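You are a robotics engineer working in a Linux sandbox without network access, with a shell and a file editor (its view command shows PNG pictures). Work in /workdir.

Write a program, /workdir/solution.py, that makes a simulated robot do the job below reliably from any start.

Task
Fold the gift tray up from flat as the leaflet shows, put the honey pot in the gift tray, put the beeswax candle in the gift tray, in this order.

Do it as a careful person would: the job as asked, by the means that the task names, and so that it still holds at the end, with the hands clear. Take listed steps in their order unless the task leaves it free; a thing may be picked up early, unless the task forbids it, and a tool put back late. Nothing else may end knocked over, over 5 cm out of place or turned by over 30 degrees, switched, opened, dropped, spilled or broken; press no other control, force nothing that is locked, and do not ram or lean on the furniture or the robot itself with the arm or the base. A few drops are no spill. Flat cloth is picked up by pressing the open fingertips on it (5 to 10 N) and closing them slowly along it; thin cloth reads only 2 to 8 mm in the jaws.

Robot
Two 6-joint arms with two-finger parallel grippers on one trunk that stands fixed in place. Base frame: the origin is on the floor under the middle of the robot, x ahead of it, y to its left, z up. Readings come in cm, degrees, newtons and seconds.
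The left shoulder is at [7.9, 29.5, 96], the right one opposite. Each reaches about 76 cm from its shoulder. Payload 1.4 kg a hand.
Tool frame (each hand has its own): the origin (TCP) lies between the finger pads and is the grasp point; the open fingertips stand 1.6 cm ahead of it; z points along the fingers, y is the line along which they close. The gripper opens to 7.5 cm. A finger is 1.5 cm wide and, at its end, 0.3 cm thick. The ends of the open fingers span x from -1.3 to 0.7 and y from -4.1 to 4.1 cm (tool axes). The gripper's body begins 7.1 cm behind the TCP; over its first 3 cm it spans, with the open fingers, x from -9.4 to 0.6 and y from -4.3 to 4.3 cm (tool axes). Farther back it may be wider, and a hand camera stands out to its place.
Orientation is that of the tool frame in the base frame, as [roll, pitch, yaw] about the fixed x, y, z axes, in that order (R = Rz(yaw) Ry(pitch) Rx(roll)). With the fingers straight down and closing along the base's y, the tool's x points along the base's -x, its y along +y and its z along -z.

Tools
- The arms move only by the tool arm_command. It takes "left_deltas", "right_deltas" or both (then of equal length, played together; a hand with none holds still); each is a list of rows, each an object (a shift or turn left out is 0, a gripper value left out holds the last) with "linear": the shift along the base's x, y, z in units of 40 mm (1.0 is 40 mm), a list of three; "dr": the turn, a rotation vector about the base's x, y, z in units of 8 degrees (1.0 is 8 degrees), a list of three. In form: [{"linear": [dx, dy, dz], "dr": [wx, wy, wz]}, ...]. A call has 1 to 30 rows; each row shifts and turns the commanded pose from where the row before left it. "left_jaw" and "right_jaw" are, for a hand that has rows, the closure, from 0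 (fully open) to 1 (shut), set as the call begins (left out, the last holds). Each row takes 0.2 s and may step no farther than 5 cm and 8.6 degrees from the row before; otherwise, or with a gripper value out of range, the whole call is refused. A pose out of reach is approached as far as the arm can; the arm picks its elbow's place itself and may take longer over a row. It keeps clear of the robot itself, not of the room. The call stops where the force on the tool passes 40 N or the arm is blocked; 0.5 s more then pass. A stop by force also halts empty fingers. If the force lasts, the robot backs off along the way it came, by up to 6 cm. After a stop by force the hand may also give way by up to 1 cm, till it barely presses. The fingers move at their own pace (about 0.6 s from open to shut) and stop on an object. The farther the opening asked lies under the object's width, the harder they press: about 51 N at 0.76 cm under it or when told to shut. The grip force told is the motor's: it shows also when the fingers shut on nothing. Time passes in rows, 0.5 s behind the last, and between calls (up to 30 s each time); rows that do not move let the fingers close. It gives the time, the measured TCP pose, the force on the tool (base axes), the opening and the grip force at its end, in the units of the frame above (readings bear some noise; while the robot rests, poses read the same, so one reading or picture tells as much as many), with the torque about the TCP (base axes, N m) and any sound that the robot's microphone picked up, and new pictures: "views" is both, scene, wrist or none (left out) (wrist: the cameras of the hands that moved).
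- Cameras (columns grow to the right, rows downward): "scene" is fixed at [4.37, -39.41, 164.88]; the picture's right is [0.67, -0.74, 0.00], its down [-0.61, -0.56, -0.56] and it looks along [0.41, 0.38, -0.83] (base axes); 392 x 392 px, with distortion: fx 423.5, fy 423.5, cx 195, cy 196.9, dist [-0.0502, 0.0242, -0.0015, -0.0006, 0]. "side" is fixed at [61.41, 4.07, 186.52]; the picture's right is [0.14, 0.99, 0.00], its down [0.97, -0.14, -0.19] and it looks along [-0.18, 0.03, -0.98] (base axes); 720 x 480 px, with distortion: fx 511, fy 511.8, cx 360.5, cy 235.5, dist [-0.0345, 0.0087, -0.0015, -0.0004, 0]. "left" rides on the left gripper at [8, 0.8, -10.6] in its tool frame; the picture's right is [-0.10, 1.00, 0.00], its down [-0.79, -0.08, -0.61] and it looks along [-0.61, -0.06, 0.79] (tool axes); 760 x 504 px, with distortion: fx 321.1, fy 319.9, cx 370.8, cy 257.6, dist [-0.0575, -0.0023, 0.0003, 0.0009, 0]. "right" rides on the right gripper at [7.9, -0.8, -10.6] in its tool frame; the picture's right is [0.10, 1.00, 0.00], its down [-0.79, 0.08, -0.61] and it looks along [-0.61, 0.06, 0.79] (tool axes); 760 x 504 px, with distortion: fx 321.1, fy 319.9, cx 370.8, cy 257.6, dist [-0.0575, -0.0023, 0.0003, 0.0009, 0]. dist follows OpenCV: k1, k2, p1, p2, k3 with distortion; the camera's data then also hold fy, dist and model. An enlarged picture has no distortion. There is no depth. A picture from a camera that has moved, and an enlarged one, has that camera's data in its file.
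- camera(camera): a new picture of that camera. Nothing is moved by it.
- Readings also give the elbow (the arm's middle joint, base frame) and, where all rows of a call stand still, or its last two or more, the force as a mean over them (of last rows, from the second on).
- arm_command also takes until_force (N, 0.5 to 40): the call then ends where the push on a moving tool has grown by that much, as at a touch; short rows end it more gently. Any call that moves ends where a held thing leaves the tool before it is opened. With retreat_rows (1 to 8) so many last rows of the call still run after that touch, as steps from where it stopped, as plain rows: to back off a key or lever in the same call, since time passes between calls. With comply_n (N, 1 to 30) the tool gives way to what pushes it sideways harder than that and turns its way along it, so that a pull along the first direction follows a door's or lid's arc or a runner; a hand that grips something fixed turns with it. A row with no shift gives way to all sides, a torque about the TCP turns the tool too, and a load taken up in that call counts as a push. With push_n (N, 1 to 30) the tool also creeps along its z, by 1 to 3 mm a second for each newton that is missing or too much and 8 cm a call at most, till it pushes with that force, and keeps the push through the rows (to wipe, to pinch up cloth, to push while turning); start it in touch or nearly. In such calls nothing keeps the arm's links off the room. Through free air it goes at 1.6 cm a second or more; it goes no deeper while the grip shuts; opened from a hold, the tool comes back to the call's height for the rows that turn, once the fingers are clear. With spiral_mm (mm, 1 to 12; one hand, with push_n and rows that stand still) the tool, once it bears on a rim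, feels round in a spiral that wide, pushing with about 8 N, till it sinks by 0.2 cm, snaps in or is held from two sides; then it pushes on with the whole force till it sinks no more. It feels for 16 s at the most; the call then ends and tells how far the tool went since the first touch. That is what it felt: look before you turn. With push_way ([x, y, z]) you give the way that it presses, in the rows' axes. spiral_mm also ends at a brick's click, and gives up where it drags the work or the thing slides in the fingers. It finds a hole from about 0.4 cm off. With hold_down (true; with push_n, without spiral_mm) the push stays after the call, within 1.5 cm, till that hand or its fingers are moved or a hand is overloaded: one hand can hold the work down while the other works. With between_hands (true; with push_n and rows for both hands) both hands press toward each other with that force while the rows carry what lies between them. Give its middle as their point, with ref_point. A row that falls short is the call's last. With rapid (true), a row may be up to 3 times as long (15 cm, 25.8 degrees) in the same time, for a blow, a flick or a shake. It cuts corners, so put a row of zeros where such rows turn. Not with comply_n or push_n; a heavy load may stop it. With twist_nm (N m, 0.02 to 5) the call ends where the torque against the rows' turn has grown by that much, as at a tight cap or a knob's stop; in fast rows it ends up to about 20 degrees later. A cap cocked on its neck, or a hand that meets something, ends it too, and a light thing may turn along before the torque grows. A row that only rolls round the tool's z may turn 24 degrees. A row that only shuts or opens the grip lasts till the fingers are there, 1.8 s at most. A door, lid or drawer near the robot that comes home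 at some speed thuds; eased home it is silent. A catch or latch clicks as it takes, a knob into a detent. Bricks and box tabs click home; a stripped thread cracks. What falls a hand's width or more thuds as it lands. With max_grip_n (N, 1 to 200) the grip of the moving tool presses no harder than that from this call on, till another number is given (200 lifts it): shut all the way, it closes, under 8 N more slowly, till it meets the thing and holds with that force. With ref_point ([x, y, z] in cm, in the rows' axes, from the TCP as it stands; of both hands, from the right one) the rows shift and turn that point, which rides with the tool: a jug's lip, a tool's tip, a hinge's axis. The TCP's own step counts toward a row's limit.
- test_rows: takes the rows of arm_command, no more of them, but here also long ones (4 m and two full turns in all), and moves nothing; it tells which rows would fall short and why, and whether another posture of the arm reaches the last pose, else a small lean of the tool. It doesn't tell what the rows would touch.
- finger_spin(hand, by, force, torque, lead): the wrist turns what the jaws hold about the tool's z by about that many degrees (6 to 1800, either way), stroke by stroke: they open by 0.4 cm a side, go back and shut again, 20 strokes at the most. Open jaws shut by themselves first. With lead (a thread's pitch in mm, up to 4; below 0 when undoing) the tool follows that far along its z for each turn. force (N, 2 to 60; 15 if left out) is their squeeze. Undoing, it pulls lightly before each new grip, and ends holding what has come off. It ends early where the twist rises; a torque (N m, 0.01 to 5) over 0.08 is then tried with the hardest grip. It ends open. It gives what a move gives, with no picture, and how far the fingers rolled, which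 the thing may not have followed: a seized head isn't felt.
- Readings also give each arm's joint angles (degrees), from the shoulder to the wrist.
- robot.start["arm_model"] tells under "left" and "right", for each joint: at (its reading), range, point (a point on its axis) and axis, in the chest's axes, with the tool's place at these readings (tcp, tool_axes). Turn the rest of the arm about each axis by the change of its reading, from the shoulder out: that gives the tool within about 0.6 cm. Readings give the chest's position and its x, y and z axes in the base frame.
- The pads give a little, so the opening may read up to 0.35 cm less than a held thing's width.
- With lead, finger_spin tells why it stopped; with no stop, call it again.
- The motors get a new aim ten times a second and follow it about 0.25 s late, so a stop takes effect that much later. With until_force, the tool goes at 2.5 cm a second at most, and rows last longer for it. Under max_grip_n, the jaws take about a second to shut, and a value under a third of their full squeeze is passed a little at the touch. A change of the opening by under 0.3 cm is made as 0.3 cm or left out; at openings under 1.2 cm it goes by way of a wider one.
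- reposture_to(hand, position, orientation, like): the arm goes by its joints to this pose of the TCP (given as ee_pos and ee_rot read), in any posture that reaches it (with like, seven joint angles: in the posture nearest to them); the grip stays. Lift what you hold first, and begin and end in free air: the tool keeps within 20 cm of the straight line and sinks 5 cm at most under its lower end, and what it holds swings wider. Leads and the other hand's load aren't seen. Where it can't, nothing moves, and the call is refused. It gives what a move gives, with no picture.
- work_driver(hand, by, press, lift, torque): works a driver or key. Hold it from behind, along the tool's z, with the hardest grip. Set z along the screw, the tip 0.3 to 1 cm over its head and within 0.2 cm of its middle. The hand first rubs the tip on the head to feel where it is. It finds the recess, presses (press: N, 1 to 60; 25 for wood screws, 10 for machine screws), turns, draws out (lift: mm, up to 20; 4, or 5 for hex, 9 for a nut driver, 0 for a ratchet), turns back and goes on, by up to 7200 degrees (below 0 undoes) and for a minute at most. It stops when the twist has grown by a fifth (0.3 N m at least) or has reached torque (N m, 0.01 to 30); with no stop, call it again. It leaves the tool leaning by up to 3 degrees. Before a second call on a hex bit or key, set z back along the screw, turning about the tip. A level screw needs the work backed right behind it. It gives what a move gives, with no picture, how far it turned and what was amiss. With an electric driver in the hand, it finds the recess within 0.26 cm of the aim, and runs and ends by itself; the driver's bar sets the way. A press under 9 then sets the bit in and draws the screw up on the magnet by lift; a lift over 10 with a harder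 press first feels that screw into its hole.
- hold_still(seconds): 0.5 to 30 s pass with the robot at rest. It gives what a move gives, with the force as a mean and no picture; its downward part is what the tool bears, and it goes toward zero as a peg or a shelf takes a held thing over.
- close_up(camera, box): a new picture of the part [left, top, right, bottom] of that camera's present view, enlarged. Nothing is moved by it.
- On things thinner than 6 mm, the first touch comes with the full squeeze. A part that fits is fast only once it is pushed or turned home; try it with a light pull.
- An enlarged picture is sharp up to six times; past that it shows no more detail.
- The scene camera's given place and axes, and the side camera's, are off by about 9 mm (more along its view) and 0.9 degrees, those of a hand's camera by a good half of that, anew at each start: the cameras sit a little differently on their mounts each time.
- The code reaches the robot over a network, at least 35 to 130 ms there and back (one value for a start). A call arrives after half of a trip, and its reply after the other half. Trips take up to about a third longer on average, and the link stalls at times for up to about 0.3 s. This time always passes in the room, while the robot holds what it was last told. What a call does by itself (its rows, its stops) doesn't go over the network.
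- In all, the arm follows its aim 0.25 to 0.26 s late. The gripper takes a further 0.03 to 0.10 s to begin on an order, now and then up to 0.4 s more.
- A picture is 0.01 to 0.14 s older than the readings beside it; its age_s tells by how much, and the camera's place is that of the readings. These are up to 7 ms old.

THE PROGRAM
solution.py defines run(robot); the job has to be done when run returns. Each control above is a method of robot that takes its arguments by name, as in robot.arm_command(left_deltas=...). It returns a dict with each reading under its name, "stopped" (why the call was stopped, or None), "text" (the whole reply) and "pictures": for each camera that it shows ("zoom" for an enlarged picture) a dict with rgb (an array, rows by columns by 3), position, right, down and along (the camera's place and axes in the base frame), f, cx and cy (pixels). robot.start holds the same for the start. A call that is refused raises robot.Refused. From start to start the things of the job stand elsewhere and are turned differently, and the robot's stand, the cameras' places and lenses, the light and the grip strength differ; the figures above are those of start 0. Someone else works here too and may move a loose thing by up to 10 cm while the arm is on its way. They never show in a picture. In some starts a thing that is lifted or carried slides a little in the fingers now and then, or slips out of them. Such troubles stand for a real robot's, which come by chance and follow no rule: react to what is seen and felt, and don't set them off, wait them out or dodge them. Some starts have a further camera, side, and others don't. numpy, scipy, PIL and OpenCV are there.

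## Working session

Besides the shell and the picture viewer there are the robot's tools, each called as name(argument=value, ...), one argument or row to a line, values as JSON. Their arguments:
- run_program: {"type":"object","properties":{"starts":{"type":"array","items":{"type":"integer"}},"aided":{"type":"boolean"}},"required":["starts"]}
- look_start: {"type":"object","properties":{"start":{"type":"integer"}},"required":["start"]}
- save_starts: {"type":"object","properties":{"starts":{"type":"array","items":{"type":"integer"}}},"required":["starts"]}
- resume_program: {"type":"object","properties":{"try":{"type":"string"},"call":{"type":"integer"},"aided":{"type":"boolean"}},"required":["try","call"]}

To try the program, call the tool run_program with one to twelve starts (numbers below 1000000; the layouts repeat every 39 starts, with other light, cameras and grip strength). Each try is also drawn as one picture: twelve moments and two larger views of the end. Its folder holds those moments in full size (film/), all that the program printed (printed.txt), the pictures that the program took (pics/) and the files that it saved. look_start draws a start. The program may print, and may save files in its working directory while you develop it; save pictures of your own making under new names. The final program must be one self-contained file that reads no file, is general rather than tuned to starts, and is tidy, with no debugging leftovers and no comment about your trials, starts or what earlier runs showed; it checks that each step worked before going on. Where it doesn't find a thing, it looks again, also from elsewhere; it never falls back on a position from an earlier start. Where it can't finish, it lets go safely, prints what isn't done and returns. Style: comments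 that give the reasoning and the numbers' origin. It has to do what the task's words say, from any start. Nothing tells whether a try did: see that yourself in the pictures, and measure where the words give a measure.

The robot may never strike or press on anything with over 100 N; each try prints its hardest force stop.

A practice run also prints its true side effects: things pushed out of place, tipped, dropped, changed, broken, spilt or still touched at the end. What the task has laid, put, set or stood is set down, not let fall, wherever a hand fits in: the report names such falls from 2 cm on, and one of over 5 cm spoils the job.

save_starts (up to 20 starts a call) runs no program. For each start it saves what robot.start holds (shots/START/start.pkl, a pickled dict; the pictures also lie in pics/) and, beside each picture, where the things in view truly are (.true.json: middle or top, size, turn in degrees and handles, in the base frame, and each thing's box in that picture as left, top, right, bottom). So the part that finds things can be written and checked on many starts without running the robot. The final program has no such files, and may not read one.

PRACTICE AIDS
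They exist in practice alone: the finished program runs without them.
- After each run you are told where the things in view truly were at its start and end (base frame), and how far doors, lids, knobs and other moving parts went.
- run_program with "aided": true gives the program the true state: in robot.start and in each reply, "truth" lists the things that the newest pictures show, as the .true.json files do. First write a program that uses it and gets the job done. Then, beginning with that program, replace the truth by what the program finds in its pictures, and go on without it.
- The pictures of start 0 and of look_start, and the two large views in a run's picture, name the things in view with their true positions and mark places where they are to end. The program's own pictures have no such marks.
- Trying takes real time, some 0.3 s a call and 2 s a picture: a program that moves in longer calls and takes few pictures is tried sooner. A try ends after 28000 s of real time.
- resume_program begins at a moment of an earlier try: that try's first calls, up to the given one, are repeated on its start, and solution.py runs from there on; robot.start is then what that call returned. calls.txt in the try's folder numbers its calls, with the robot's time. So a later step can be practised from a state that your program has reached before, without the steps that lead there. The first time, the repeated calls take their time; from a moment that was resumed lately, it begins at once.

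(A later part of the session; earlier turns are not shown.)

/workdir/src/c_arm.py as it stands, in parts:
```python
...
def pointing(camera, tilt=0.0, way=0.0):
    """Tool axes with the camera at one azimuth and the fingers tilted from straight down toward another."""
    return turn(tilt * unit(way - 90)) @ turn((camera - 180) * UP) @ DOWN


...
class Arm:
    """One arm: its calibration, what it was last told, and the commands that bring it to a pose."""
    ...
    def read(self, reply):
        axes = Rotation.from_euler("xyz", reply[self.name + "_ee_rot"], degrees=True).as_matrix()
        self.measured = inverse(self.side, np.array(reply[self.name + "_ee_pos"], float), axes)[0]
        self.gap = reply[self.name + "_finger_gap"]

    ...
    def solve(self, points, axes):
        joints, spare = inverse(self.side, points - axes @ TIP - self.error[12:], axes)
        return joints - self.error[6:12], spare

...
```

```bash
cd /workdir && cat src/e_move.py src/f_job.py
```

```text
# ---------------------------------------------------------------- moving

OPEN = 7.5
# Balls round the hand (x, y, z from the TCP, radius): body, finger rail, wrist, camera and its stalk.
HAND = np.array([[-4.4, 0, -11.6, 4.8], [-4.4, 3.2, -9.2, 2.6], [-4.4, -3.2, -9.2, 2.6], [-4.4, 0, -17.5, 4.3],
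                 [-7.6, 0, -8.9, 2.0], [8.4, 0, -11.8, 2.0], [3.5, 0, -13.0, 1.5]])
FINGER = np.array([[-0.3, 0.3, 0.3, 1.0], [-1.5, 0.5, -2.4, 1.7], [-3.0, 0.7, -5.4, 2.3]])
# The robot's guard keeps the hand off its own beam, which acts like a box up to this x and z.
BEAM = np.array([16.0, 86.0])
# Hands pass over the table at this height, above the pot and the upright end flaps (11.5 cm).
CRUISE = TABLE + 14


def balls(poses, gap):
    """Centres (pose, ball, 3) and radii of the balls round the hand; the fingers' come last."""
    fingers = FINGER + [0, gap / 2, 0, 0]
    local = np.r_[HAND, fingers, fingers * [1, -1, 1, 1]]
    points, axes = np.array([p.point for p in poses]), np.array([p.axes for p in poses])
    return points[:, None] + (local[:, :3] - TIP) @ axes.transpose(0, 2, 1), local[:, 3]


def apart(poses, gap, others, other_gap):
    """The least distance between two hands that go through these poses together."""
    (a, radii), (b, other_radii) = balls(poses, gap), balls(others, other_gap)
    return (length(a[:, :, None] - b[:, None]) - radii[:, None] - other_radii).min()


class Mover:
    """The robot's calls, with the arms' friction, calibration and surroundings taken into account."""

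    def __init__(self, robot):
        self.robot = robot
        self.arms = [Arm("left", 1, robot.start), Arm("right", -1, robot.start)]
        self.tracker = Tracker(self.arms)
        self.tray = self.tracker.tray
        self.edge = None
        self.things = {}
        self.heard = ""

    def arm(self, side):
        return self.arms[0 if side > 0 else 1]

    def other(self, arm):
        return self.arm(-arm.side)

    def call(self, control, **arguments):
        try:
            reply = getattr(self.robot, control)(**arguments)
        except self.robot.Refused as refusal:
            raise Failed(f"a move was refused ({refusal})")
        for arm in self.arms:
            arm.read(reply)
        self.heard += " ".join(str(reply[key]) for key in reply if "sound" in key)
        return reply

    def wait(self, seconds):
        self.call("hold_still", seconds=seconds)

    def synchronise(self, arm):
        """Makes the robot's command for this hand a known one; the hand must be in free air."""
        tcp, axes = forward(arm.side, arm.measured)
        joints = arm.measured.copy()
        self.call("reposture_to", hand=arm.name, position=tcp.tolist(),
                  orientation=Rotation.from_matrix(axes).as_euler("xyz", degrees=True).tolist())
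        arm.adopt(joints)

    def move(self, paths, pace=1.0, gaps=None, rest=0, **options):
        """Takes hands through equally long lists of poses in step, at pace cm a row, and sets their openings."""
        gaps = gaps or {}
        starts = {arm: arm.aim for arm in paths}
        steps = []
        for ends in zip(*paths.values()):
            legs = list(zip(starts.values(), ends))
            count = int(np.ceil(max(max(length(b.point - a.point) / pace, length(b.force - a.force) / 5,
                                        length(turn_vector(b.axes @ a.axes.T)) / min(7.5, 7 * pace), 0.1)
                                    for a, b in legs)))
            steps += [[a.towards(b, (k + 1) / count) for a, b in legs] for k in range(count)]
            starts = dict(zip(paths, ends))
        for k, arm in enumerate(paths):
            if steps and self.spare(arm, [step[k] for step in steps]) < 0:
                raise Failed(f"the {arm.name} hand cannot reach")
        rows = {arm: [] for arm in [*paths, *gaps]}
        for step in steps:
            commands = {arm: arm.command(pose) for arm, pose in zip(paths, step)}
            # A row may be 5 cm and 8.6 degrees long at most.
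            count = int(max(max(length(end[0] - arm.sent[0]) / 4.8, length(turn_vector(end[1] @ arm.sent[1].T)) / 8.4)
                            for arm, end in commands.items())) + 1
            for arm in rows:
                rows[arm] += [row(arm.sent, commands[arm], 1 / count) if arm in paths else {}] * count
                arm.sent = commands.get(arm, arm.sent)
        total = max(len(next(iter(rows.values()))) + rest, 1)
        size = int(np.ceil(total / np.ceil(total / 30)))
        for first in range(0, total, size):
            arguments = {f"{arm.name}_deltas": (rows[arm] + [{}] * total)[first:min(first + size, total)] for arm in rows}
            arguments.update({f"{arm.name}_jaw": 1 - gap / OPEN for arm, gap in gaps.items()})
            reply = self.call("arm_command", **arguments, **options)
            trouble = reply["stopped"] or next((key for key in reply if "out of reach" in key), None)
            if trouble:
                for arm in paths:
                    arm.adopt(arm.measured)
                raise Failed(f"a move ended early ({trouble})")

    def go(self, arm, *poses, gap=None, **options):
        self.move({arm: list(poses)}, gaps=None if gap is None else {arm: gap}, **options)

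    def grip(self, arm, gap, **options):
        """Opens or shuts the fingers, and gives them the time for it."""
        self.move({}, gaps={arm: gap}, rest=4, **options)

    def route(self, arm, goal, height=CRUISE):
        """Poses that lead up to a height, across by the joints, and down to a goal."""
        start = arm.aim
        ends = [pose.moved(max(height - pose.point[2], 0) * UP) for pose in (start, goal)]
        first, last = (arm.solve(pose.point, pose.axes)[0] for pose in ends)
        across = []
        for part in np.linspace(0, 1, int(abs(last - first).max() / 20) + 2)[1:-1]:
            pose = arm.true_pose(first + part * (last - first))
            across.append(pose.moved((ends[0].point[2] * (1 - part) + ends[1].point[2] * part - pose.point[2]) * UP))
        return [ends[0]] + across + [ends[1], goal]

    def travel(self, goals, height=CRUISE, gaps=None):
        """Brings free hands to their goals at the same time."""
        routes = {arm: self.route(arm, goal, height) for arm, goal in goals.items()}
        count = max(map(len, routes.values()))
        self.move({arm: r[:-2] + r[-2:-1] * (count - len(r) + 1) + r[-1:] for arm, r in routes.items()},
                  pace=3.5, gaps=gaps, rest=1)

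    def parking(self, arm):
        return Pose([34, 30 * arm.side, CRUISE + 4], pointing(180))

    def park(self, *arms):
        self.travel({arm: self.parking(arm) for arm in arms})

    def spare(self, arm, poses):
        return arm.solve(np.array([p.point for p in poses]), np.array([p.axes for p in poses]))[1].min()

    def room(self, arm, poses, gap=0.0, tray=None, ignore=None):
        """The least clearance (cm) of a hand in these poses; 4 degrees to a joint's limit count as 1 cm."""
        centres, radii = balls(poses, gap)
        body, body_radii = centres[:, :len(HAND)], radii[:len(HAND)]
        rooms = [self.spare(arm, poses) / 4, (body[..., 2] - body_radii).min() - TABLE + 1,
                 (length(np.maximum(body[..., ::2] - BEAM, 0)) - body_radii).min() + 1]
        for name, foot in self.things.items():
            if name != ignore:
                beyond = np.stack([length((centres - foot)[..., :2]) - 2.6, (centres - foot)[..., 2] - 6.5], -1)
                rooms.append((length(np.maximum(beyond, 0)) - radii).min())
        if self.edge is not None:
            # The leaflet's stand is at the back of the table; the hands keep to the front 40 cm.
            rooms.append(self.edge + 42 - (centres[..., 0] + radii).max())
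        if tray:
            card = np.concatenate([[c + t * (np.roll(c, 1, 0) - c) for t in (0, 0.25, 0.5, 0.75)]
                                   for c in tray.outlines()], axis=1).reshape(-1, 3)
            rooms.append((length(body[:, :, None] - card) - body_radii[:, None]).min() + 1)
        return min(rooms)

    def allowed(self, paths):
        """Asks the robot whether its own guards would let hands through these poses in step."""
        rows = {}
        for arm, poses in paths.items():
            ends = [arm.sent] + [forward(arm.side, arm.solve(p.point, p.axes)[0]) for p in poses]
            rows[f"{arm.name}_deltas"] = [row(a, b) for a, b in zip(ends, ends[1:])]
        return "short" not in self.robot.test_rows(**rows)["text"]

    def choose(self, options, what, travel=True):
        """The best of (score, {arm: poses}) that has room and that the robot allows, the way there included."""
        for score, paths, *_ in (ranked := sorted(options, key=lambda option: -option[0])[:12]):
            whole = {arm: (self.route(arm, poses[0])[-4:-1] if travel else []) + poses for arm, poses in paths.items()}
            count = min(map(len, whole.values()))
            if score > 0 and self.allowed({arm: poses[-count:] for arm, poses in whole.items()}):
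                return next(option for option in ranked if option[1] is paths)[1:]
        raise Failed(f"no posture was found to {what}")

    def picture(self, arm):
        view = View(self.robot.camera(camera=arm.name)["pictures"][arm.name])
        return view, arm.joints_in(view)

    def look(self, *arms, span=1.5, loaded=False):
        """Fits the tray in new pictures of these hands, searching wider if it is not where it was expected."""
        pictures = [(arm, *self.picture(arm)) for arm in arms]
        fits = [self.tracker.fit(*picture, span, 4 * span, loaded) for picture in pictures]
        if not any(fits):
            lean = 6.0 * (abs(self.tray.state[3:5]).max() > 2)
            self.tracker.doubt(6, 20, lean, {h: 8.0 for h in HINGES if self.tray[h] > 5})
            if not any([self.tracker.fit(*picture, 12, 30, loaded) for picture in pictures]):
                raise Failed("the tray was not seen")
        return [view for _, view, _ in pictures]


# ---------------------------------------------------------------- the job

def leanings(tilts=(15, 30), ways=range(0, 360, 45), cameras=range(90, 271, 45)):
    """(tilt, tool axes) for a finger that only has to press."""
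    return [(tilt, pointing(camera, tilt, way)) for camera in cameras
            for tilt, way in [(0, 0), *itertools.product(tilts, ways)]]


class Job(Mover):
    def survey(self):
        """Calibrates the arms on the flat blank, and finds it, the table's edge, the pot and the candle."""
        start = self.robot.start["pictures"]
        shots = [(arm, view, arm.joints_in(view)) for arm in self.arms for view in [View(start[arm.name])]]
        for arm in self.arms:
            self.synchronise(arm)
        # From the outside across the table, then back at its front edge, then forward at the things.
        stations = [((38, 27, 97), 110, 5, 0), ((34, 18, 96), 165, 25, 180), ((30, 27, 99), 180, 8, 0),
                    ((36, 36, 98), 200, 10, 180), ((36, 14, 100), 215, 10, 180)]
        for number, ((x, y, z), camera, tilt, way) in enumerate(stations):
            self.travel({arm: Pose([x, y * arm.side, z], pointing(camera * arm.side, tilt, way)) for arm in self.arms},
                        gaps=dict.fromkeys(self.arms, OPEN))
            shots += [(arm, *self.picture(arm)) for arm in self.arms]
            if number == 2:
                for arm in self.arms:
                    self.tracker.seat_camera(arm, [view for owner, view, _ in shots if owner is arm])
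            if number >= 2 and self.make_out(shots):
                return
        raise Failed("the blank, the table's edge, the pot or the candle was not found")

    def make_out(self, shots):
        """Tries to find everything in the survey's pictures, taking the newest ones first."""
        self.tray.state[[0, 1, 5]] = 42, 0, 0
        self.tray.state[:] = search([view for _, view, _ in shots[-2:]], self.tray, 26, 2.0, 90, 5.0).state
        self.tracker.doubt(10, 30)
        sights = []
        for arm, view, joints in shots[::-1]:
            if self.tracker.fit(arm, view, joints, 6, 10):
                sights.append((arm, view, joints))
        for arm, view, joints in sights:
            arm.place_camera(view, arm.true_pose(joints), arm.error)
        if not all(sum(owner is arm for owner, _, _ in sights) >= 2 for arm in self.arms):
            return False
        self.edge = find_table_edge([view for _, view, _ in sights], 0)
        if self.edge is None:
            return False
        for name in SHAPES:
            self.things[name] = find_thing(name, [(view, self.tray) for _, view, _ in sights],
                                           (self.edge + 4, -55), (self.edge + 40, 62))
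        self.things = {name: foot for name, foot in self.things.items() if foot is not None}
        return len(self.things) == len(SHAPES)

    def lane(self):
        """y of the middle between pot and candle, kept where both hands reach well."""
        return np.clip(np.mean([foot[1] for foot in self.things.values()]), -9, 9)

    def slide(self, middle, yaw):
        """Slides the flat blank toward a place with a fingertip of each hand pressed on it."""
        tray = self.tray
        spin = np.clip(wrap(yaw - tray.yaw, 180), -50, 50)
        shift = np.array([*middle, TABLE]) - tray.middle
        stages = [tray.copy().move(part * spin * UP, tray.middle, min(2 * part, 1) * shift) for part in np.linspace(0, 1, 5)]
        toward_left = np.sign(stages[2].axes[1, 0])
        choices = {}
        for arm in self.arms:
            choices[arm] = []
            for u in (6, 11.5):
                points = [stage.at(u * toward_left * arm.side, 0, CARD) for stage in stages]
                if min(point[0] for point in points) < self.edge + 2:
                    continue
                for tilt, axes in leanings():
                    poses = [Pose(point, axes) for point in points]
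                    score = min(self.room(arm, poses[::2]), 4) - tilt / 40 + u / 10
                    choices[arm].append((score, poses))
            choices[arm] = sorted(choices[arm], key=lambda choice: -choice[0])[:40]
        options = [(min(a[0], b[0], apart(a[1][::2], 0, b[1][::2], 0) - 2) + 0.1 * (a[0] + b[0]),
                    dict(zip(self.arms, ([p[0].moved(4 * UP)] + p for p in (a[1], b[1])))))
                   for a, b in itertools.product(*choices.values())]
        paths, = self.choose(options, "slide the blank")
        self.travel({arm: poses[0] for arm, poses in paths.items()}, gaps=dict.fromkeys(self.arms, 0.0))
        before = tray.copy()
        self.look(*self.arms)
        if length(tray.middle - before.middle) > 1.5 or abs(wrap(tray.yaw - before.yaw)) > 6:
            return
        # The fingers grip the card about 2.5 times as well as the card grips the table; that
        # friction (0.4 of the press) is fed forward, as the soft arms would trail by a centimetre.
        press = -7.0 * UP
        self.move({arm: [poses[1].moved(0.5 * UP), poses[1].pressing(press)] for arm, poses in paths.items()}, pace=1.2)
        drags = {arm: [b.pressing(press + 2.5 * (b.point - a.point) / (length(b.point - a.point) + 0.3))
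                       for a, b in zip(poses[1:], poses[2:])] + [poses[-1].pressing(press)] * 2
                 + [poses[-1].moved(1.5 * UP), poses[-1].moved(7 * UP)] for arm, poses in paths.items()}
        tray.state[:] = stages[-1].state
        self.tracker.doubt(3, 15)
        self.move(drags, pace=2.0, rest=1)
        self.look(*self.arms, span=6)

    def bring_to_edge(self):
        """Lays the blank lengthwise toward the robot, with one end flap out over the table's edge."""
        goal = np.array([self.edge + 10, self.lane()])
        for _ in range(8):
            askew = abs(wrap(self.tray.yaw, 180))
            if askew < 5 and abs(self.tray.middle[0] - goal[0]) < 1.0 and abs(self.tray.middle[1] - goal[1]) < 3:
                return
            # While it turns it stays farther in, where both hands find table under it.
            self.slide(goal if askew < 20 else [max(self.edge + 14, 33), goal[1]], 0)
        raise Failed("the blank could not be brought to the table's edge")

    def steps(self):
        return [self.survey, self.bring_to_edge]
```

```bash
cd /workdir && cat dev/hook.py mk.py dev/truth.py dev/tfit.py last.sh mont.py
```

```text
# ======== development hook
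import pickle,time,traceback,base64,zlib
from PIL import Image
OUT=open('out.txt','w'); LOG=[]
def say(*a): print(*a,file=OUT,flush=True)
class Proxy:
    def __init__(s,robot): s._r=robot; s.start=robot.start; s.Refused=robot.Refused; s.n=N0; s.truth=robot.start.get('truth'); s.clock=robot.start.get('clock',0); s.log('start',{},robot.start)
    def log(s,name,kw,r):
        d={k:v for k,v in r.items() if k!='pictures'}
        d['cams']={c:{a:b for a,b in p.items() if a!='rgb'} for c,p in r.get('pictures',{}).items()}
        for c,p in r.get('pictures',{}).items(): Image.fromarray(p['rgb']).save(f'p{s.n:03d}_{c}.png',compress_level=1)
        d['call']=name; d['kw']=kw; d['n']=s.n; s.last=r
        if r.get('pictures') and 'truth' in r: s.truth=r['truth']
        s.clock=r.get('clock',s.clock); LOG.append(d)
        with open('log.pkl','ab') as f: pickle.dump(d,f)
    def __getattr__(s,name):
        def f(**kw):
            try: r=getattr(s._r,name)(**kw)
            except s.Refused as e: say('REFUSED',name,e); raise
            s.n+=1; s.log(name,kw,r)
            if name=='test_rows' and 'short' in r['text']: say('   test',r['text'][:8],r['text'][r['text'].find('('):][:90])
            x=[f'{k}={v}' for k,v in r.items() if ('reach' in k or 'sound' in k or k=='stopped') and v]
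            if x: say('   !!',s.n,x)
            return r
        return f
def st(t):
    f=lambda k:'/'.join('%.0f'%t[h] if t[h]==t[h] else '?' for h in HINGES if h[0] in k)
    s=t.state; return f'({s[0]:.1f},{s[1]:.1f},{s[2]-74:.1f}) l{s[3]:.0f},{s[4]:.0f} y{s[5]:.1f} W{f("wall")} E{f("ear")} O{f(("outer","top","inner"))}'
def install(job):
    P=job.robot; fit0=Tracker.fit; move0=Mover.move; choose0=Mover.choose
    def fit(self,arm,view,joints,*a,**k):
        pre=pickle.dumps(([x.__dict__ for x in self.arms],self.tray.state,self.spread,arm.name,joints,a,k,{x:y for x,y in view.__dict__.items() if np.size(y)<20}))
        ok=fit0(self,arm,view,joints,*a,**k); fit.n+=1
        open(f'f{fit.n:03d}.pkl','wb').write(pre); Image.fromarray(view.rgb).save(f'f{fit.n:03d}.png',compress_level=1)
        Image.fromarray(draw(view,self.tray)).save(f'o{fit.n:03d}.jpg',quality=85)
        say(f'{P.n} fit{fit.n}',arm.name[0],'ok ' if ok else 'BAD','%d/%d m%.0f'%(self.quality[1],self.quality[0],self.quality[2]),st(self.tray),*(['| T',st(true_tray(P.truth,self.tray))] if P.truth else []))
        return ok
    fit.n=0; Tracker.fit=fit
    def move(self,paths,*a,**k):
        try: return move0(self,paths,*a,**k)
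        finally:
            who=traceback.extract_stack(limit=4); who=[w for w in who[:-1] if w.name not in('go','grip','travel')][-1]
            for arm in {**paths,**(k.get('gaps') or {})}:
                e=inverse(arm.side,*arm.sent)[0]-arm.measured
                say(f'{P.n} t{P.clock:.0f} {who.name}:{who.lineno}',arm.name[0],'aim',arm.aim.point-[0,0,74],'off',arm.pose.point-arm.aim.point,np.round(turn_vector(arm.pose.axes@arm.aim.axes.T),1),'gap',arm.gap,*(['F',np.round(arm.force)] if arm.force.any() else []))
                with open('lag.pkl','ab') as f: pickle.dump((arm.name,arm.planned,arm.way,e,arm.force,k.get('pace',1),k.get('rest',0),who.name,who.lineno),f)
    Mover.move=move
    def choose(self,options,what,*a,**k):
        options=list(options); r=choose0(self,options,what,*a,**k); sc=[o[0] for o in options if o[1] is r[0]]
        say('   choose',what,len(options),'best %.1f took %.1f'%(max(o[0] for o in options),sc[0]),r[1:] or '',*[f'{arm.name[0]} cam{angle_of(*p[-1].axes[:2,0]):.0f} tilt{np.degrees(np.arccos(-p[-1].axes[2,2])):.0f} way{angle_of(*p[-1].axes[:2,2]):.0f}' for arm,p in r[0].items()]); return r
    Mover.choose=choose
def checkpoint(job,k):
    d={a:b for a,b in job.__dict__.items() if a!='robot'}
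    open(f'state{k}.pkl','wb').write(pickle.dumps((job.robot.n,flat(d)))); say(f'=== step {k} call {job.robot.n} t{job.robot.clock:.0f}')
def flat(d):
    T=d['tracker']; r={k:v for k,v in d.items() if k not in('arms','tracker','tray')}
    return dict(rest=r,arms=[a.__dict__ for a in d['arms']],tray=T.tray.state,spread=T.spread)
def run(robot):
    P=Proxy(robot)
    if STATE:
        s=pickle.loads(zlib.decompress(base64.b64decode(STATE)))[1]; job=Job.__new__(Job); job.robot=P; job.arms=[Arm.__new__(Arm) for _ in range(2)]
        for a,d in zip(job.arms,s['arms']): a.__dict__.update(d)
        job.tracker=Tracker(job.arms); job.tray=job.tracker.tray; job.tray.state[:]=s['tray']; job.tracker.spread=s['spread']; job.__dict__.update(s['rest'])
    else: job=Job(P)
    install(job)
    try:
        steps=job.steps()
        for k,step in list(enumerate(steps))[K0:K1]:
            checkpoint(job,k); step()
            if k==0: say('edge',job.edge,job.things,[a.error for a in job.arms])
        checkpoint(job,k+1); print('reached the end of step',k)
    except Exception as e:
        say(traceback.format_exc()); print('FAILED in step',k,e)
import sys,glob,pickle,base64,zlib
# mk.py final | mk.py K1 [run K0]: builds solution.py
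s=''.join(open(f).read() for f in sorted(glob.glob('src/*.py')))
if sys.argv[1]!='final':
    state,k0,n0='',0,0
    if len(sys.argv)>2:
        d=glob.glob(f'runs/{sys.argv[2]}*')[0]; k0=int(sys.argv[3]); b=open(f'{d}/state{k0}.pkl','rb').read(); n0=pickle.loads(b)[0]
        state=base64.b64encode(zlib.compress(b)).decode(); print('resume',d[5:],'call',n0)
    s+=open('dev/truth.py').read()+f'STATE={state!r}\nK0={k0}\nK1={sys.argv[1]}\nN0={n0}\n'+open('dev/hook.py').read()
open('solution.py','w').write(s); compile(s,'solution.py','exec')
np.set_printoptions(precision=2,suppress=True,linewidth=220)
TN={('wall',-1):'front wall',('wall',1):'back wall'}
for e,en in((-1,'left'),(1,'right')):
    for s,sn in((-1,'front'),(1,'back')): TN['ear',e,s]=f'{en} {sn} ear'
    TN['outer',e]=f'{en} outer wall'; TN['top',e]=f'{en} wall top'; TN['inner',e]=f'{en} inner wall'
def true_tray(truth,like=None):
    """truth as a Tray; with like, in that tray's sense of u (nan where unseen)"""
    T={t['name'].replace('gift tray ',''):t for t in truth}
    g=T.get('gift tray',{'centre':[np.nan]*3,'yaw':np.nan,'tilt':np.nan})
    tr=Tray(np.r_[g['centre'][:2],g['centre'][2]-0.1,g['tilt'],0,g['yaw'],np.full(12,np.nan)]); f=1
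    if like is not None:
        votes=[]
        for h,n in TN.items():
            if n in T and h[0] in('wall','outer'):
                l=like.local(np.array(T[n]['pivot'])); votes.append(np.sign(l[1 if h[0]=='wall' else 0])*h[1])
        if (abs(wrap(g['yaw']-like.yaw))>90 if 'gift tray' in T else sum(votes)<0): f=-1; tr.state[5]=wrap(tr.yaw+180)
    for h,n in TN.items():
        if n in T: tr[(h[0],)+tuple(f*x for x in h[1:])]=T[n]['now']
    return tr
def draw(view,tray,reach=3):
    im=view.rgb.copy(); us,fo,px,nm=match_edges(view,tray,reach)
    P=view.project(face_edges(tray,view.position)[0])
    for p,u,f in zip(P,us,fo):
        if u: cv2.circle(im,(int(round(p[0])),int(round(p[1]))),1,(0,255,0) if f else (255,0,0),-1)
    return im
import pickle,sys,glob,copy,time,json
from PIL import Image
for n in sorted(glob.glob('/workdir/src/*.py')): exec(compile(open(n).read(),n,'exec'))
exec(open('/workdir/dev/truth.py').read())
def loadpic(d,L,n,c):
    pic=dict(L[n]['cams'][c]); pic['rgb']=np.array(Image.open(f'/workdir/runs/{d}/p{n:03d}_{c}.png').convert('RGB')); return pic
#!/bin/bash
ls -d /workdir/runs/* | sort -t/ -k4 -n | tail -${1:-1}
import sys,glob
from PIL import Image, ImageDraw
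# usage: mont.py run cols scale names...
d=sys.argv[1]
if d=='last': d=sorted(glob.glob('runs/*'),key=lambda s:int(s.split('/')[1].split('_')[0]))[-1]
elif not d.startswith('runs'): d=glob.glob(f'runs/{int(d):03d}_*')[0]
cols=int(sys.argv[2]); sc=float(sys.argv[3]); fs=[]
for n in sys.argv[4:]: fs+=sorted(glob.glob(f'{d}/{n}*.png'))
ims=[Image.open(f).convert('RGB') for f in fs]
W=int(max(i.width for i in ims)*sc);H=int(max(i.height for i in ims)*sc)
m=Image.new('RGB',(W*min(cols,len(ims)),H*((len(ims)+cols-1)//cols)))
for k,(i,f) in enumerate(zip(ims,fs)):
    s=min(W/i.width,H/i.height); i=i.resize((int(i.width*s),int(i.height*s)),Image.LANCZOS); ImageDraw.Draw(i).text((3,3),f.split('/')[-1],fill=(255,0,0)); m.paste(i,((k%cols)*W,(k//cols)*H))
m.save('v.png'); print(m.size)
```

run_program(
  starts=[2,18,19,24],
  aided=true,
)

```text
start 2: the program ran to its end; ended at 6 s after 5 calls; force stops 0; side effects: none; picture: runs/020_start2/film.png
truly, at the start (base frame, cm): gift tray middle [33.9, 6.9, 74.1], turned -105.0 degrees; honey pot middle [45.4, 44.2, 77.2], turned -106.0 degrees; gift tray inside top [34.3, 6.8, 74.3], turned -105.0 degrees; beeswax candle middle [41.1, -25.5, 76.7], turned -105.0 degrees; gift tray right wall top middle [30.2, -7.1, 74.1], turned to -0.0 degrees (shut 90.0, open 0.0); gift tray right inner wall middle [29.5, -9.9, 74.1], turned to -0.0 degrees (shut 90.0, open 0.0); gift tray left wall top middle [37.7, 20.9, 74.1], turned to -0.0 degrees (shut 90.0, open 0.0); gift tray right outer wall middle [31.0, -4.2, 74.1], turned to 0.0 degrees (shut 90.0, open 0.0); gift tray left outer wall middle [36.9, 18.1, 74.1], turned to 0.0 degrees (shut 90.0, open 0.0); gift tray left inner wall middle [38.4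, 23.8, 74.1], turned to -0.0 degrees (shut 90.0, open 0.0); gift tray left front ear middle [28.9, 19.6, 74.1], turned to -0.0 degrees (shut 90.0, open 0.0); gift tray right back ear middle [39.0, -5.8, 74.1], turned to -0.0 degrees (shut 90.0, open 0.0); gift tray right front ear middle [23.2, -1.6, 74.1], turned to -0.0 degrees (shut 90.0, open 0.0); gift tray left back ear middle [44.7, 15.4, 74.1], turned to 0.0 degrees (shut 90.0, open 0.0); gift tray front wall middle [25.9, 9.1, 74.1], turned to -0.0 degrees (shut 90.0, open 0.0); gift tray back wall middle [42.0, 4.8, 74.1], turned to -0.0 degrees (shut 90.0, open 0.0)
truly, at the end (base frame, cm): gift tray middle [33.9, 6.9, 74.1], turned -105.0 degrees; honey pot middle [45.4, 44.2, 77.2], turned -106.0 degrees; gift tray inside top [34.3, 6.8, 74.3], turned -105.0 degrees; beeswax candle middle [41.1, -25.5, 76.7], turned -105.0 degrees; gift tray left inner wall middle [38.4, 23.8, 74.1], turned to -0.0 degrees (shut 90.0, open 0.0); gift tray left wall top middle [37.7, 20.9, 74.1], turned to -0.0 degrees (shut 90.0, open 0.0); gift tray left outer wall middle [36.9, 18.1, 74.1], turned to 0.0 degrees (shut 90.0, open 0.0); gift tray left front ear middle [28.9, 19.6, 74.1], turned to -0.0 degrees (shut 90.0, open 0.0); gift tray left back ear middle [44.7, 15.4, 74.1], turned to 0.0 degrees (shut 90.0, open 0.0); gift tray right inner wall middle [29.5, -9.9, 74.1], turned to -0.0 degrees (shut 90.0, open 0.0); gift tray right wall top middle [30.2, -7.1, 74.1], turned to -0.0 degrees (shut 90.0, open 0.0); gift tray right back ear middle [39.0, -5.8, 74.1], turned to -0.0 degrees (shut 90.0, open 0.0); gift tray front wall middle [25.9, 9.1, 74.1], turned to -0.0 degrees (shut 90.0, open 0.0); gift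 tray back wall middle [42.0, 4.8, 74.1], turned to -0.0 degrees (shut 90.0, open 0.0); gift tray right outer wall middle [31.0, -4.2, 74.1], turned to 0.0 degrees (shut 90.0, open 0.0); gift tray right front ear middle [23.2, -1.6, 74.1], turned to -0.0 degrees (shut 90.0, open 0.0)
truly, parts that move: gift tray right wall top turns from 90 (shut) to 0 (open) degrees: -0 at the start, -0 to -0 on the way, -0 at the end; gift tray right inner wall turns from 90 (shut) to 0 (open) degrees: -0 at the start, -0 to -0 on the way, -0 at the end; gift tray left wall top turns from 90 (shut) to 0 (open) degrees: -0 at the start, -0 to -0 on the way, -0 at the end; gift tray right outer wall turns from 90 (shut) to 0 (open) degrees: 0 at the start, 0 to 0 on the way, 0 at the end; gift tray left outer wall turns from 90 (shut) to 0 (open) degrees: 0 at the start, 0 to 0 on the way, 0 at the end; gift tray left inner wall turns from 90 (shut) to 0 (open) degrees: -0 at the start, -0 to -0 on the way, -0 at the end; gift tray left front ear turns from 90 (shut) to 0 (open) degrees: -0 at the start, -0 to -0 on the way, -0 at the end; gift tray right back ear turns from 90 (shut) to 0 (open) degrees: -0 at the start, -0 to -0 on the way, -0 at the end
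FAILED in step 0 the left hand cannot reach

start 18: the program ran to its end; ended at 6 s after 5 calls; force stops 0; side effects: none; picture: runs/020_start18/film.png
truly, at the start (base frame, cm): gift tray middle [45.7, -5.5, 74.1], turned 101.0 degrees; honey pot middle [54.4, 23.1, 77.2], turned -56.0 degrees; gift tray inside top [45.3, -5.5, 74.3], turned 101.0 degrees; beeswax candle middle [54.9, -38.1, 76.7], turned -68.0 degrees; gift tray right inner wall middle [42.2, 11.6, 74.1], turned to -0.0 degrees (shut 90.0, open 0.0); gift tray left inner wall middle [49.1, -22.5, 74.1], turned to -0.0 degrees (shut 90.0, open 0.0); gift tray left back ear middle [39.8, -17.8, 74.1], turned to 0.0 degrees (shut 90.0, open 0.0)
truly, at the end (base frame, cm): gift tray middle [45.7, -5.5, 74.1], turned 101.0 degrees; honey pot middle [54.4, 23.1, 77.2], turned -56.0 degrees; gift tray inside top [45.3, -5.5, 74.3], turned 101.0 degrees; beeswax candle middle [54.9, -38.1, 76.7], turned -68.0 degrees; gift tray left back ear middle [39.8, -17.8, 74.1], turned to 0.0 degrees (shut 90.0, open 0.0); gift tray left inner wall middle [49.1, -22.5, 74.1], turned to -0.0 degrees (shut 90.0, open 0.0); gift tray left wall top middle [48.5, -19.6, 74.1], turned to -0.0 degrees (shut 90.0, open 0.0); gift tray left outer wall middle [48.0, -16.7, 74.1], turned to 0.0 degrees (shut 90.0, open 0.0); gift tray right inner wall middle [42.2, 11.6, 74.1], turned to -0.0 degrees (shut 90.0, open 0.0); gift tray right wall top middle [42.8, 8.7, 74.1], turned to -0.0 degrees (shut 90.0, open 0.0); gift tray back wall middle [37.5, -7.1, 74.1], turned to -0.0 degrees (shut 90.0, open 0.0); gift tray right outer wall middle [43.4, 5.8, 74.1], turned to 0.0 degrees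 (shut 90.0, open 0.0); gift tray left front ear middle [55.9, -14.6, 74.1], turned to -0.0 degrees (shut 90.0, open 0.0); gift tray right back ear middle [35.5, 3.7, 74.1], turned to -0.0 degrees (shut 90.0, open 0.0); gift tray right front ear middle [51.5, 6.9, 74.1], turned to -0.0 degrees (shut 90.0, open 0.0); gift tray front wall middle [53.8, -3.8, 74.1], turned to -0.0 degrees (shut 90.0, open 0.0)
truly, parts that move: gift tray right inner wall turns from 90 (shut) to 0 (open) degrees: -0 at the start, -0 to -0 on the way, -0 at the end; gift tray left inner wall turns from 90 (shut) to 0 (open) degrees: -0 at the start, -0 to -0 on the way, -0 at the end; gift tray left back ear turns from 90 (shut) to 0 (open) degrees: 0 at the start, 0 to 0 on the way, 0 at the end; gift tray left wall top turns from 90 (shut) to 0 (open) degrees: -0 at the start, -0 to -0 on the way, -0 at the end; gift tray left outer wall turns from 90 (shut) to 0 (open) degrees: 0 at the start, 0 to 0 on the way, 0 at the end; gift tray right wall top turns from 90 (shut) to 0 (open) degrees: -0 at the start, -0 to -0 on the way, -0 at the end; gift tray back wall turns from 90 (shut) to 0 (open) degrees: -0 at the start, -0 to -0 on the way, -0 at the end; gift tray right outer wall turns from 90 (shut) to 0 (open) degrees: 0 at the start, 0 to 0 on the way, 0 at the end
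FAILED in step 0 the left hand cannot reach

start 19: the program ran to its end; ended at 5 s after 5 calls; force stops 0; side effects: none; picture: runs/020_start19/film.png
truly, at the start (base frame, cm): gift tray middle [35.4, -4.9, 74.1], turned -138.0 degrees; honey pot middle [41.3, 34.0, 77.2], turned -74.0 degrees; gift tray inside top [35.7, -5.2, 74.3], turned -138.0 degrees; beeswax candle middle [44.7, -33.6, 76.7], turned -65.0 degrees; gift tray right back ear middle [32.8, -18.4, 74.1], turned to -0.0 degrees (shut 90.0, open 0.0); gift tray right inner wall middle [22.6, -16.7, 74.1], turned to -0.0 degrees (shut 90.0, open 0.0); gift tray right wall top middle [24.7, -14.7, 74.1], turned to -0.0 degrees (shut 90.0, open 0.0); gift tray right outer wall middle [26.9, -12.7, 74.1], turned to 0.0 degrees (shut 90.0, open 0.0)
truly, at the end (base frame, cm): gift tray middle [35.4, -4.9, 74.1], turned -138.0 degrees; honey pot middle [41.3, 34.0, 77.2], turned -74.0 degrees; gift tray inside top [35.7, -5.2, 74.3], turned -138.0 degrees; beeswax candle middle [44.7, -33.6, 76.7], turned -65.0 degrees; gift tray right back ear middle [32.8, -18.4, 74.1], turned to -0.0 degrees (shut 90.0, open 0.0); gift tray back wall middle [41.0, -11.1, 74.1], turned to -0.0 degrees (shut 90.0, open 0.0); gift tray right outer wall middle [26.9, -12.7, 74.1], turned to 0.0 degrees (shut 90.0, open 0.0); gift tray right wall top middle [24.7, -14.7, 74.1], turned to -0.0 degrees (shut 90.0, open 0.0); gift tray right inner wall middle [22.6, -16.7, 74.1], turned to -0.0 degrees (shut 90.0, open 0.0); gift tray left front ear middle [38.0, 8.5, 74.1], turned to -0.0 degrees (shut 90.0, open 0.0); gift tray left inner wall middle [48.3, 6.8, 74.1], turned to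 -0.0 degrees (shut 90.0, open 0.0); gift tray left wall top middle [46.1, 4.8, 74.1], turned to -0.0 degrees (shut 90.0, open 0.0); gift tray left outer wall middle [43.9, 2.8, 74.1], turned to 0.0 degrees (shut 90.0, open 0.0); gift tray left back ear middle [49.0, -3.6, 74.1], turned to 0.0 degrees (shut 90.0, open 0.0); gift tray right front ear middle [21.8, -6.3, 74.1], turned to -0.0 degrees (shut 90.0, open 0.0); gift tray front wall middle [29.8, 1.2, 74.1], turned to -0.0 degrees (shut 90.0, open 0.0)
truly, parts that move: gift tray right back ear turns from 90 (shut) to 0 (open) degrees: -0 at the start, -0 to -0 on the way, -0 at the end; gift tray right inner wall turns from 90 (shut) to 0 (open) degrees: -0 at the start, -0 to -0 on the way, -0 at the end; gift tray right wall top turns from 90 (shut) to 0 (open) degrees: -0 at the start, -0 to -0 on the way, -0 at the end; gift tray right outer wall turns from 90 (shut) to 0 (open) degrees: 0 at the start, 0 to 0 on the way, 0 at the end; gift tray back wall turns from 90 (shut) to 0 (open) degrees: -0 at the start, -0 to -0 on the way, -0 at the end; gift tray left front ear turns from 90 (shut) to 0 (open) degrees: -0 at the start, -0 to -0 on the way, -0 at the end; gift tray left inner wall turns from 90 (shut) to 0 (open) degrees: -0 at the start, -0 to -0 on the way, -0 at the end; gift tray left wall top turns from 90 (shut) to 0 (open) degrees: -0 at the start, -0 to -0 on the way, -0 at the end
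FAILED in step 0 the left hand cannot reach

start 24: the program ran to its end; ended at 5 s after 5 calls; force stops 0; side effects: none; picture: runs/020_start24/film.png
truly, at the start (base frame, cm): gift tray middle [51.2, 7.3, 74.1], turned -63.0 degrees; honey pot middle [59.0, 31.5, 77.2], turned -112.0 degrees; gift tray inside top [51.6, 7.5, 74.3], turned -63.0 degrees; beeswax candle middle [55.6, -30.4, 76.7], turned -127.0 degrees; gift tray left inner wall middle [43.3, 22.9, 74.1], turned to -0.0 degrees (shut 90.0, open 0.0); gift tray left wall top middle [44.7, 20.2, 74.1], turned to -0.0 degrees (shut 90.0, open 0.0)
truly, at the end (base frame, cm): gift tray middle [51.2, 7.3, 74.1], turned -63.0 degrees; honey pot middle [59.0, 31.5, 77.2], turned -112.0 degrees; gift tray inside top [51.6, 7.5, 74.3], turned -63.0 degrees; beeswax candle middle [55.6, -30.4, 76.7], turned -127.0 degrees; gift tray left inner wall middle [43.3, 22.9, 74.1], turned to -0.0 degrees (shut 90.0, open 0.0); gift tray left wall top middle [44.7, 20.2, 74.1], turned to -0.0 degrees (shut 90.0, open 0.0); gift tray left outer wall middle [46.0, 17.6, 74.1], turned to 0.0 degrees (shut 90.0, open 0.0); gift tray left front ear middle [39.0, 13.4, 74.1], turned to -0.0 degrees (shut 90.0, open 0.0); gift tray left back ear middle [53.5, 20.8, 74.1], turned to 0.0 degrees (shut 90.0, open 0.0); gift tray right front ear middle [48.9, -6.1, 74.1], turned to -0.0 degrees (shut 90.0, open 0.0); gift tray front wall middle [43.8, 3.6, 74.1], turned to -0.0 degrees (shut 90.0, open 0.0); gift tray back wall middle [58.6, 11.1, 74.1], turned to -0.0 degrees (shut 90.0, open 0.0); gift tray right inner wall middle [59.1, -8.2, 74.1], turned to -0.0 degrees (shut 90.0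, open 0.0); gift tray right wall top middle [57.8, -5.6, 74.1], turned to -0.0 degrees (shut 90.0, open 0.0); gift tray right outer wall middle [56.4, -2.9, 74.1], turned to 0.0 degrees (shut 90.0, open 0.0); gift tray right back ear middle [63.5, 1.2, 74.1], turned to -0.0 degrees (shut 90.0, open 0.0)
truly, parts that move: gift tray left inner wall turns from 90 (shut) to 0 (open) degrees: -0 at the start, -0 to -0 on the way, -0 at the end; gift tray left wall top turns from 90 (shut) to 0 (open) degrees: -0 at the start, -0 to -0 on the way, -0 at the end; gift tray left outer wall turns from 90 (shut) to 0 (open) degrees: 0 at the start, 0 to 0 on the way, 0 at the end; gift tray left front ear turns from 90 (shut) to 0 (open) degrees: -0 at the start, -0 to -0 on the way, -0 at the end; gift tray left back ear turns from 90 (shut) to 0 (open) degrees: 0 at the start, 0 to 0 on the way, 0 at the end; gift tray right front ear turns from 90 (shut) to 0 (open) degrees: -0 at the start, -0 to -0 on the way, -0 at the end; gift tray front wall turns from 90 (shut) to 0 (open) degrees: -0 at the start, -0 to -0 on the way, -0 at the end; gift tray back wall turns from 90 (shut) to 0 (open) degrees: -0 at the start, -0 to -0 on the way, -0 at the end
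FAILED in step 0 the left hand cannot reach
```

```bash
cd /workdir && cat runs/020_start18/out.txt | head -30; cat > t.py <<'E'
exec(open('dev/tfit.py').read())
S=pickle.load(open('shots/18/start.pkl','rb'))
a=Arm('left',1,S)
for (x,y,z),camera,tilt,way in [((38, 27, 97), 110, 5, 0), ((34, 18, 96), 165, 25, 180), ((30, 27, 99), 180, 8, 0),
                    ((36, 36, 98), 200, 10, 180), ((36, 14, 100), 215, 10, 180),((30,18,92),165,25,180),((30,18,94),165,15,180),((34, 18, 94), 0+90, 15, 180)]:
    j,s=a.solve(np.array([x,y,z],float),pointing(camera,tilt,way)); ax=pointing(camera,tilt,way)
    print((x,y,z),camera,tilt,way,j,s,'look',ax@a.mount[1][2])
E
python3 t.py; python3 - <<'E'
import numpy as np
np.set_printoptions(precision=1,suppress=True,linewidth=200)
print(np.load('/workdir/layouts.npy'))
E
```

```text
=== step 0 call 0 t0
3 t6 survey:862 l aim [38. 27. 23.] off [ 0.13  0.05 -0.27] [ 0.5  0.5 -0.4] gap 7.49
3 t6 survey:862 r aim [ 38. -27.  23.] off [0.13 0.16 0.15] [-0.1 -0.4  0.4] gap 7.49
5 t6 survey:862 l aim [38. 27. 23.] off [ 0.13  0.05 -0.27] [ 0.5  0.5 -0.4] gap 7.49
5 t6 survey:862 r aim [ 38. -27.  23.] off [0.13 0.16 0.15] [-0.1 -0.4  0.4] gap 7.49
Traceback (most recent call last):
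  File "solution.py", line 1049, in run
    checkpoint(job,k); step()
                       ~~~~^^
  File "solution.py", line 862, in survey
    self.travel({arm: Pose([x, y * arm.side, z], pointing(camera * arm.side, tilt, way)) for arm in self.arms},
    ~~~~~~~~~~~^^^^^^^^^^^^^^^^^^^^^^^^^^^^^^^^^^^^^^^^^^^^^^^^^^^^^^^^^^^^^^^^^^^^^^^^^^^^^^^^^^^^^^^^^^^^^^^^
  File "solution.py", line 779, in travel
    self.move({arm: r[:-2] + r[-2:-1] * (count - len(r) + 1) + r[-1:] for arm, r in routes.items()},
    ~~~~~~~~~^^^^^^^^^^^^^^^^^^^^^^^^^^^^^^^^^^^^^^^^^^^^^^^^^^^^^^^^^^^^^^^^^^^^^^^^^^^^^^^^^^^^^^^
  File "solution.py", line 1020, in move
    try: return move0(self,paths,*a,**k)
                ~~~~~^^^^^^^^^^^^^^^^^^^
  File "solution.py", line 735, in move
    raise Failed(f"the {arm.name} hand cannot reach")
<run_path>.Failed: the left hand cannot reach

(38, 27, 97) 110 5 0 [ 13.04  10.96  91.08  73.08  91.13 -57.  ] 14.915166609506386 look [ 0.22 -0.59 -0.78]
(34, 18, 96) 165 25 180 [ 18.36  42.38  57.13 104.36  82.35   1.74] -16.36209260700008 look [ 0.18 -0.22 -0.96]
(30, 27, 99) 180 8 0 [  6.55  -3.94 101.56  74.43  90.91   6.49] 13.568249481208895 look [ 0.71 -0.06 -0.7 ]
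(36, 36, 98) 200 10 180 [-11.46  28.32  68.07  93.42  91.98   8.71] -5.418566485916102 look [ 0.44  0.15 -0.88]
(36, 14, 100) 215 10 180 [19.8  32.15 57.3  99.97 86.63 54.52] -11.965685200954766 look [ 0.39  0.3  -0.87]
(30, 18, 92) 165 25 180 [20.25 32.99 81.65 88.99 81.59  3.49] -0.9897844011767347 look [ 0.18 -0.22 -0.96]
(30, 18, 94) 165 15 180 [21.76 23.08 86.76 84.13 84.49  6.09] 3.8668794100183135 look [ 0.35 -0.22 -0.91]
(34, 18, 94) 90 15 180 [ 27.04  25.22  80.98  87.22  83.24 -63.76] 0.781875200222018 look [-0.26 -0.61 -0.75]
[[  0.   29.   22.4   8.2  42.   20.9  48.1  19.4 -13.5  61.6  17.3]
 [  1.   22.   23.4   2.8  72.   22.1  29.   22.5 -34.3  63.3  -2.6]
 [  2.   13.5  20.4   6.9  75.   31.9  44.2  27.6 -25.5  69.7   9.4]
 [  3.   22.2  17.5  -2.   68.   23.9  36.5  22.  -27.4  63.9   4.6]
 [  4.   22.8  21.    6.3  67.   25.4  33.7  21.9 -26.6  60.3   3.6]
 [  5.   19.2  13.   11.4 113.   20.5  35.5  20.6 -23.2  58.7   6.2]
 [  6.   32.2  14.9   6.5  60.   26.8  44.1  28.5 -13.1  57.2  15.5]
 [  7.   22.8  20.4  14.  100.   28.   44.1  22.2 -20.2  64.3  12. ]
 [  8.   28.2  17.1   0.6  37.   23.6  38.1  22.4 -24.9  63.    6.6]
 [  9.   23.5  14.8   8.9  55.   26.6  38.   22.8 -30.1  68.1   3.9]
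 [ 10.   28.2  18.6   0.9 171.   26.5  30.6  20.6 -35.   65.6  -2.2]
 [ 11.   27.2  23.4   7.3 100.   22.1  35.4  25.9 -29.1  64.5   3.1]
 [ 12.   27.2  11.5   0.2  99.   21.4  30.6  28.5 -29.2  59.8   0.7]
 [ 13.   28.5  15.   12.1  35.   26.2  48.1  20.2 -15.1  63.2  16.5]
 [ 14.   21.   23.5  13.4 127.   24.   48.3  22.2 -19.3  67.6  14.5]
 [ 15.   28.8  16.6  12.5  82.   26.6  45.2  25.  -17.8  63.   13.7]
 [ 16.   17.8  21.5   3.5  82.   26.   39.5  23.9 -22.6  62.1   8.4]
 [ 17.   27.8  18.4   8.3 131.   25.1  38.   20.5 -18.4  56.4   9.8]
 [ 18.   33.2  12.5  -5.5 101.   21.1  23.1  21.6 -38.1  61.2  -7.5]
 [ 19.   17.2  18.1  -4.9  42.   24.   34.   27.5 -33.6  67.6   0.2]
 [ 20.   22.   24.4   8.5  86.   23.1  33.7  26.  -22.7  56.4   5.5]
 [ 21.   23.2  18.6   1.5 112.   25.   39.1  22.9 -27.7  66.8   5.7]
 [ 22.   23.8  13.    7.5 111.   20.1  33.1  21.5 -28.9  62.    2.1]
 [ 23.   16.5  17.4  12.4  97.   26.8  40.4  28.5 -23.7  64.1   8.3]
 [ 24.   33.5  17.7   7.3 117.   25.5  31.5  22.1 -30.4  61.9   0.6]
 [ 25.   17.2  20.6   3.3  58.   24.5  35.5  21.5 -29.1  64.6   3.2]
 [ 26.   19.2  18.2   0.   90.   25.1  38.1  22.6 -25.   63.1   6.6]
 [ 27.   23.8  15.8  12.2  60.   20.1  43.5  21.5 -18.2  61.7  12.7]
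 [ 28.   32.5  16.6  13.7  40.   26.5  43.9  21.5 -13.3  57.2  15.3]
 [ 29.   34.   18.3   7.9 118.   20.6  38.7  25.5 -22.4  61.1   8.2]
 [ 30.   28.   22.4 -11.3  76.   25.4  24.1  24.1 -37.4  61.5  -6.6]
 [ 31.   33.5  18.2   3.1 124.   23.1  34.2  26.3 -27.8  62.    3.2]
 [ 32.   23.5  20.6  11.6 118.   21.6  37.   26.9 -27.2  64.2   4.9]
 [ 33.   24.8  14.9   9.3  93.   19.9  43.3  22.1 -22.8  66.1  10.2]
 [ 34.   33.   11.2  13.   74.   21.   37.6  26.3 -21.9  59.5   7.9]
 [ 35.   28.5  19.1  -7.3 116.   26.6  28.8  25.6 -31.2  60.   -1.2]
 [ 36.   22.5  22.6 -12.2  93.   26.   26.5  21.2 -36.8  63.3  -5.1]
 [ 37.   28.2  18.5   0.9  83.   21.5  31.   24.8 -33.7  64.7  -1.4]
 [ 38.   28.   21.   -2.9  36.   21.6  32.8  23.7 -35.2  68.   -1.2]]
```

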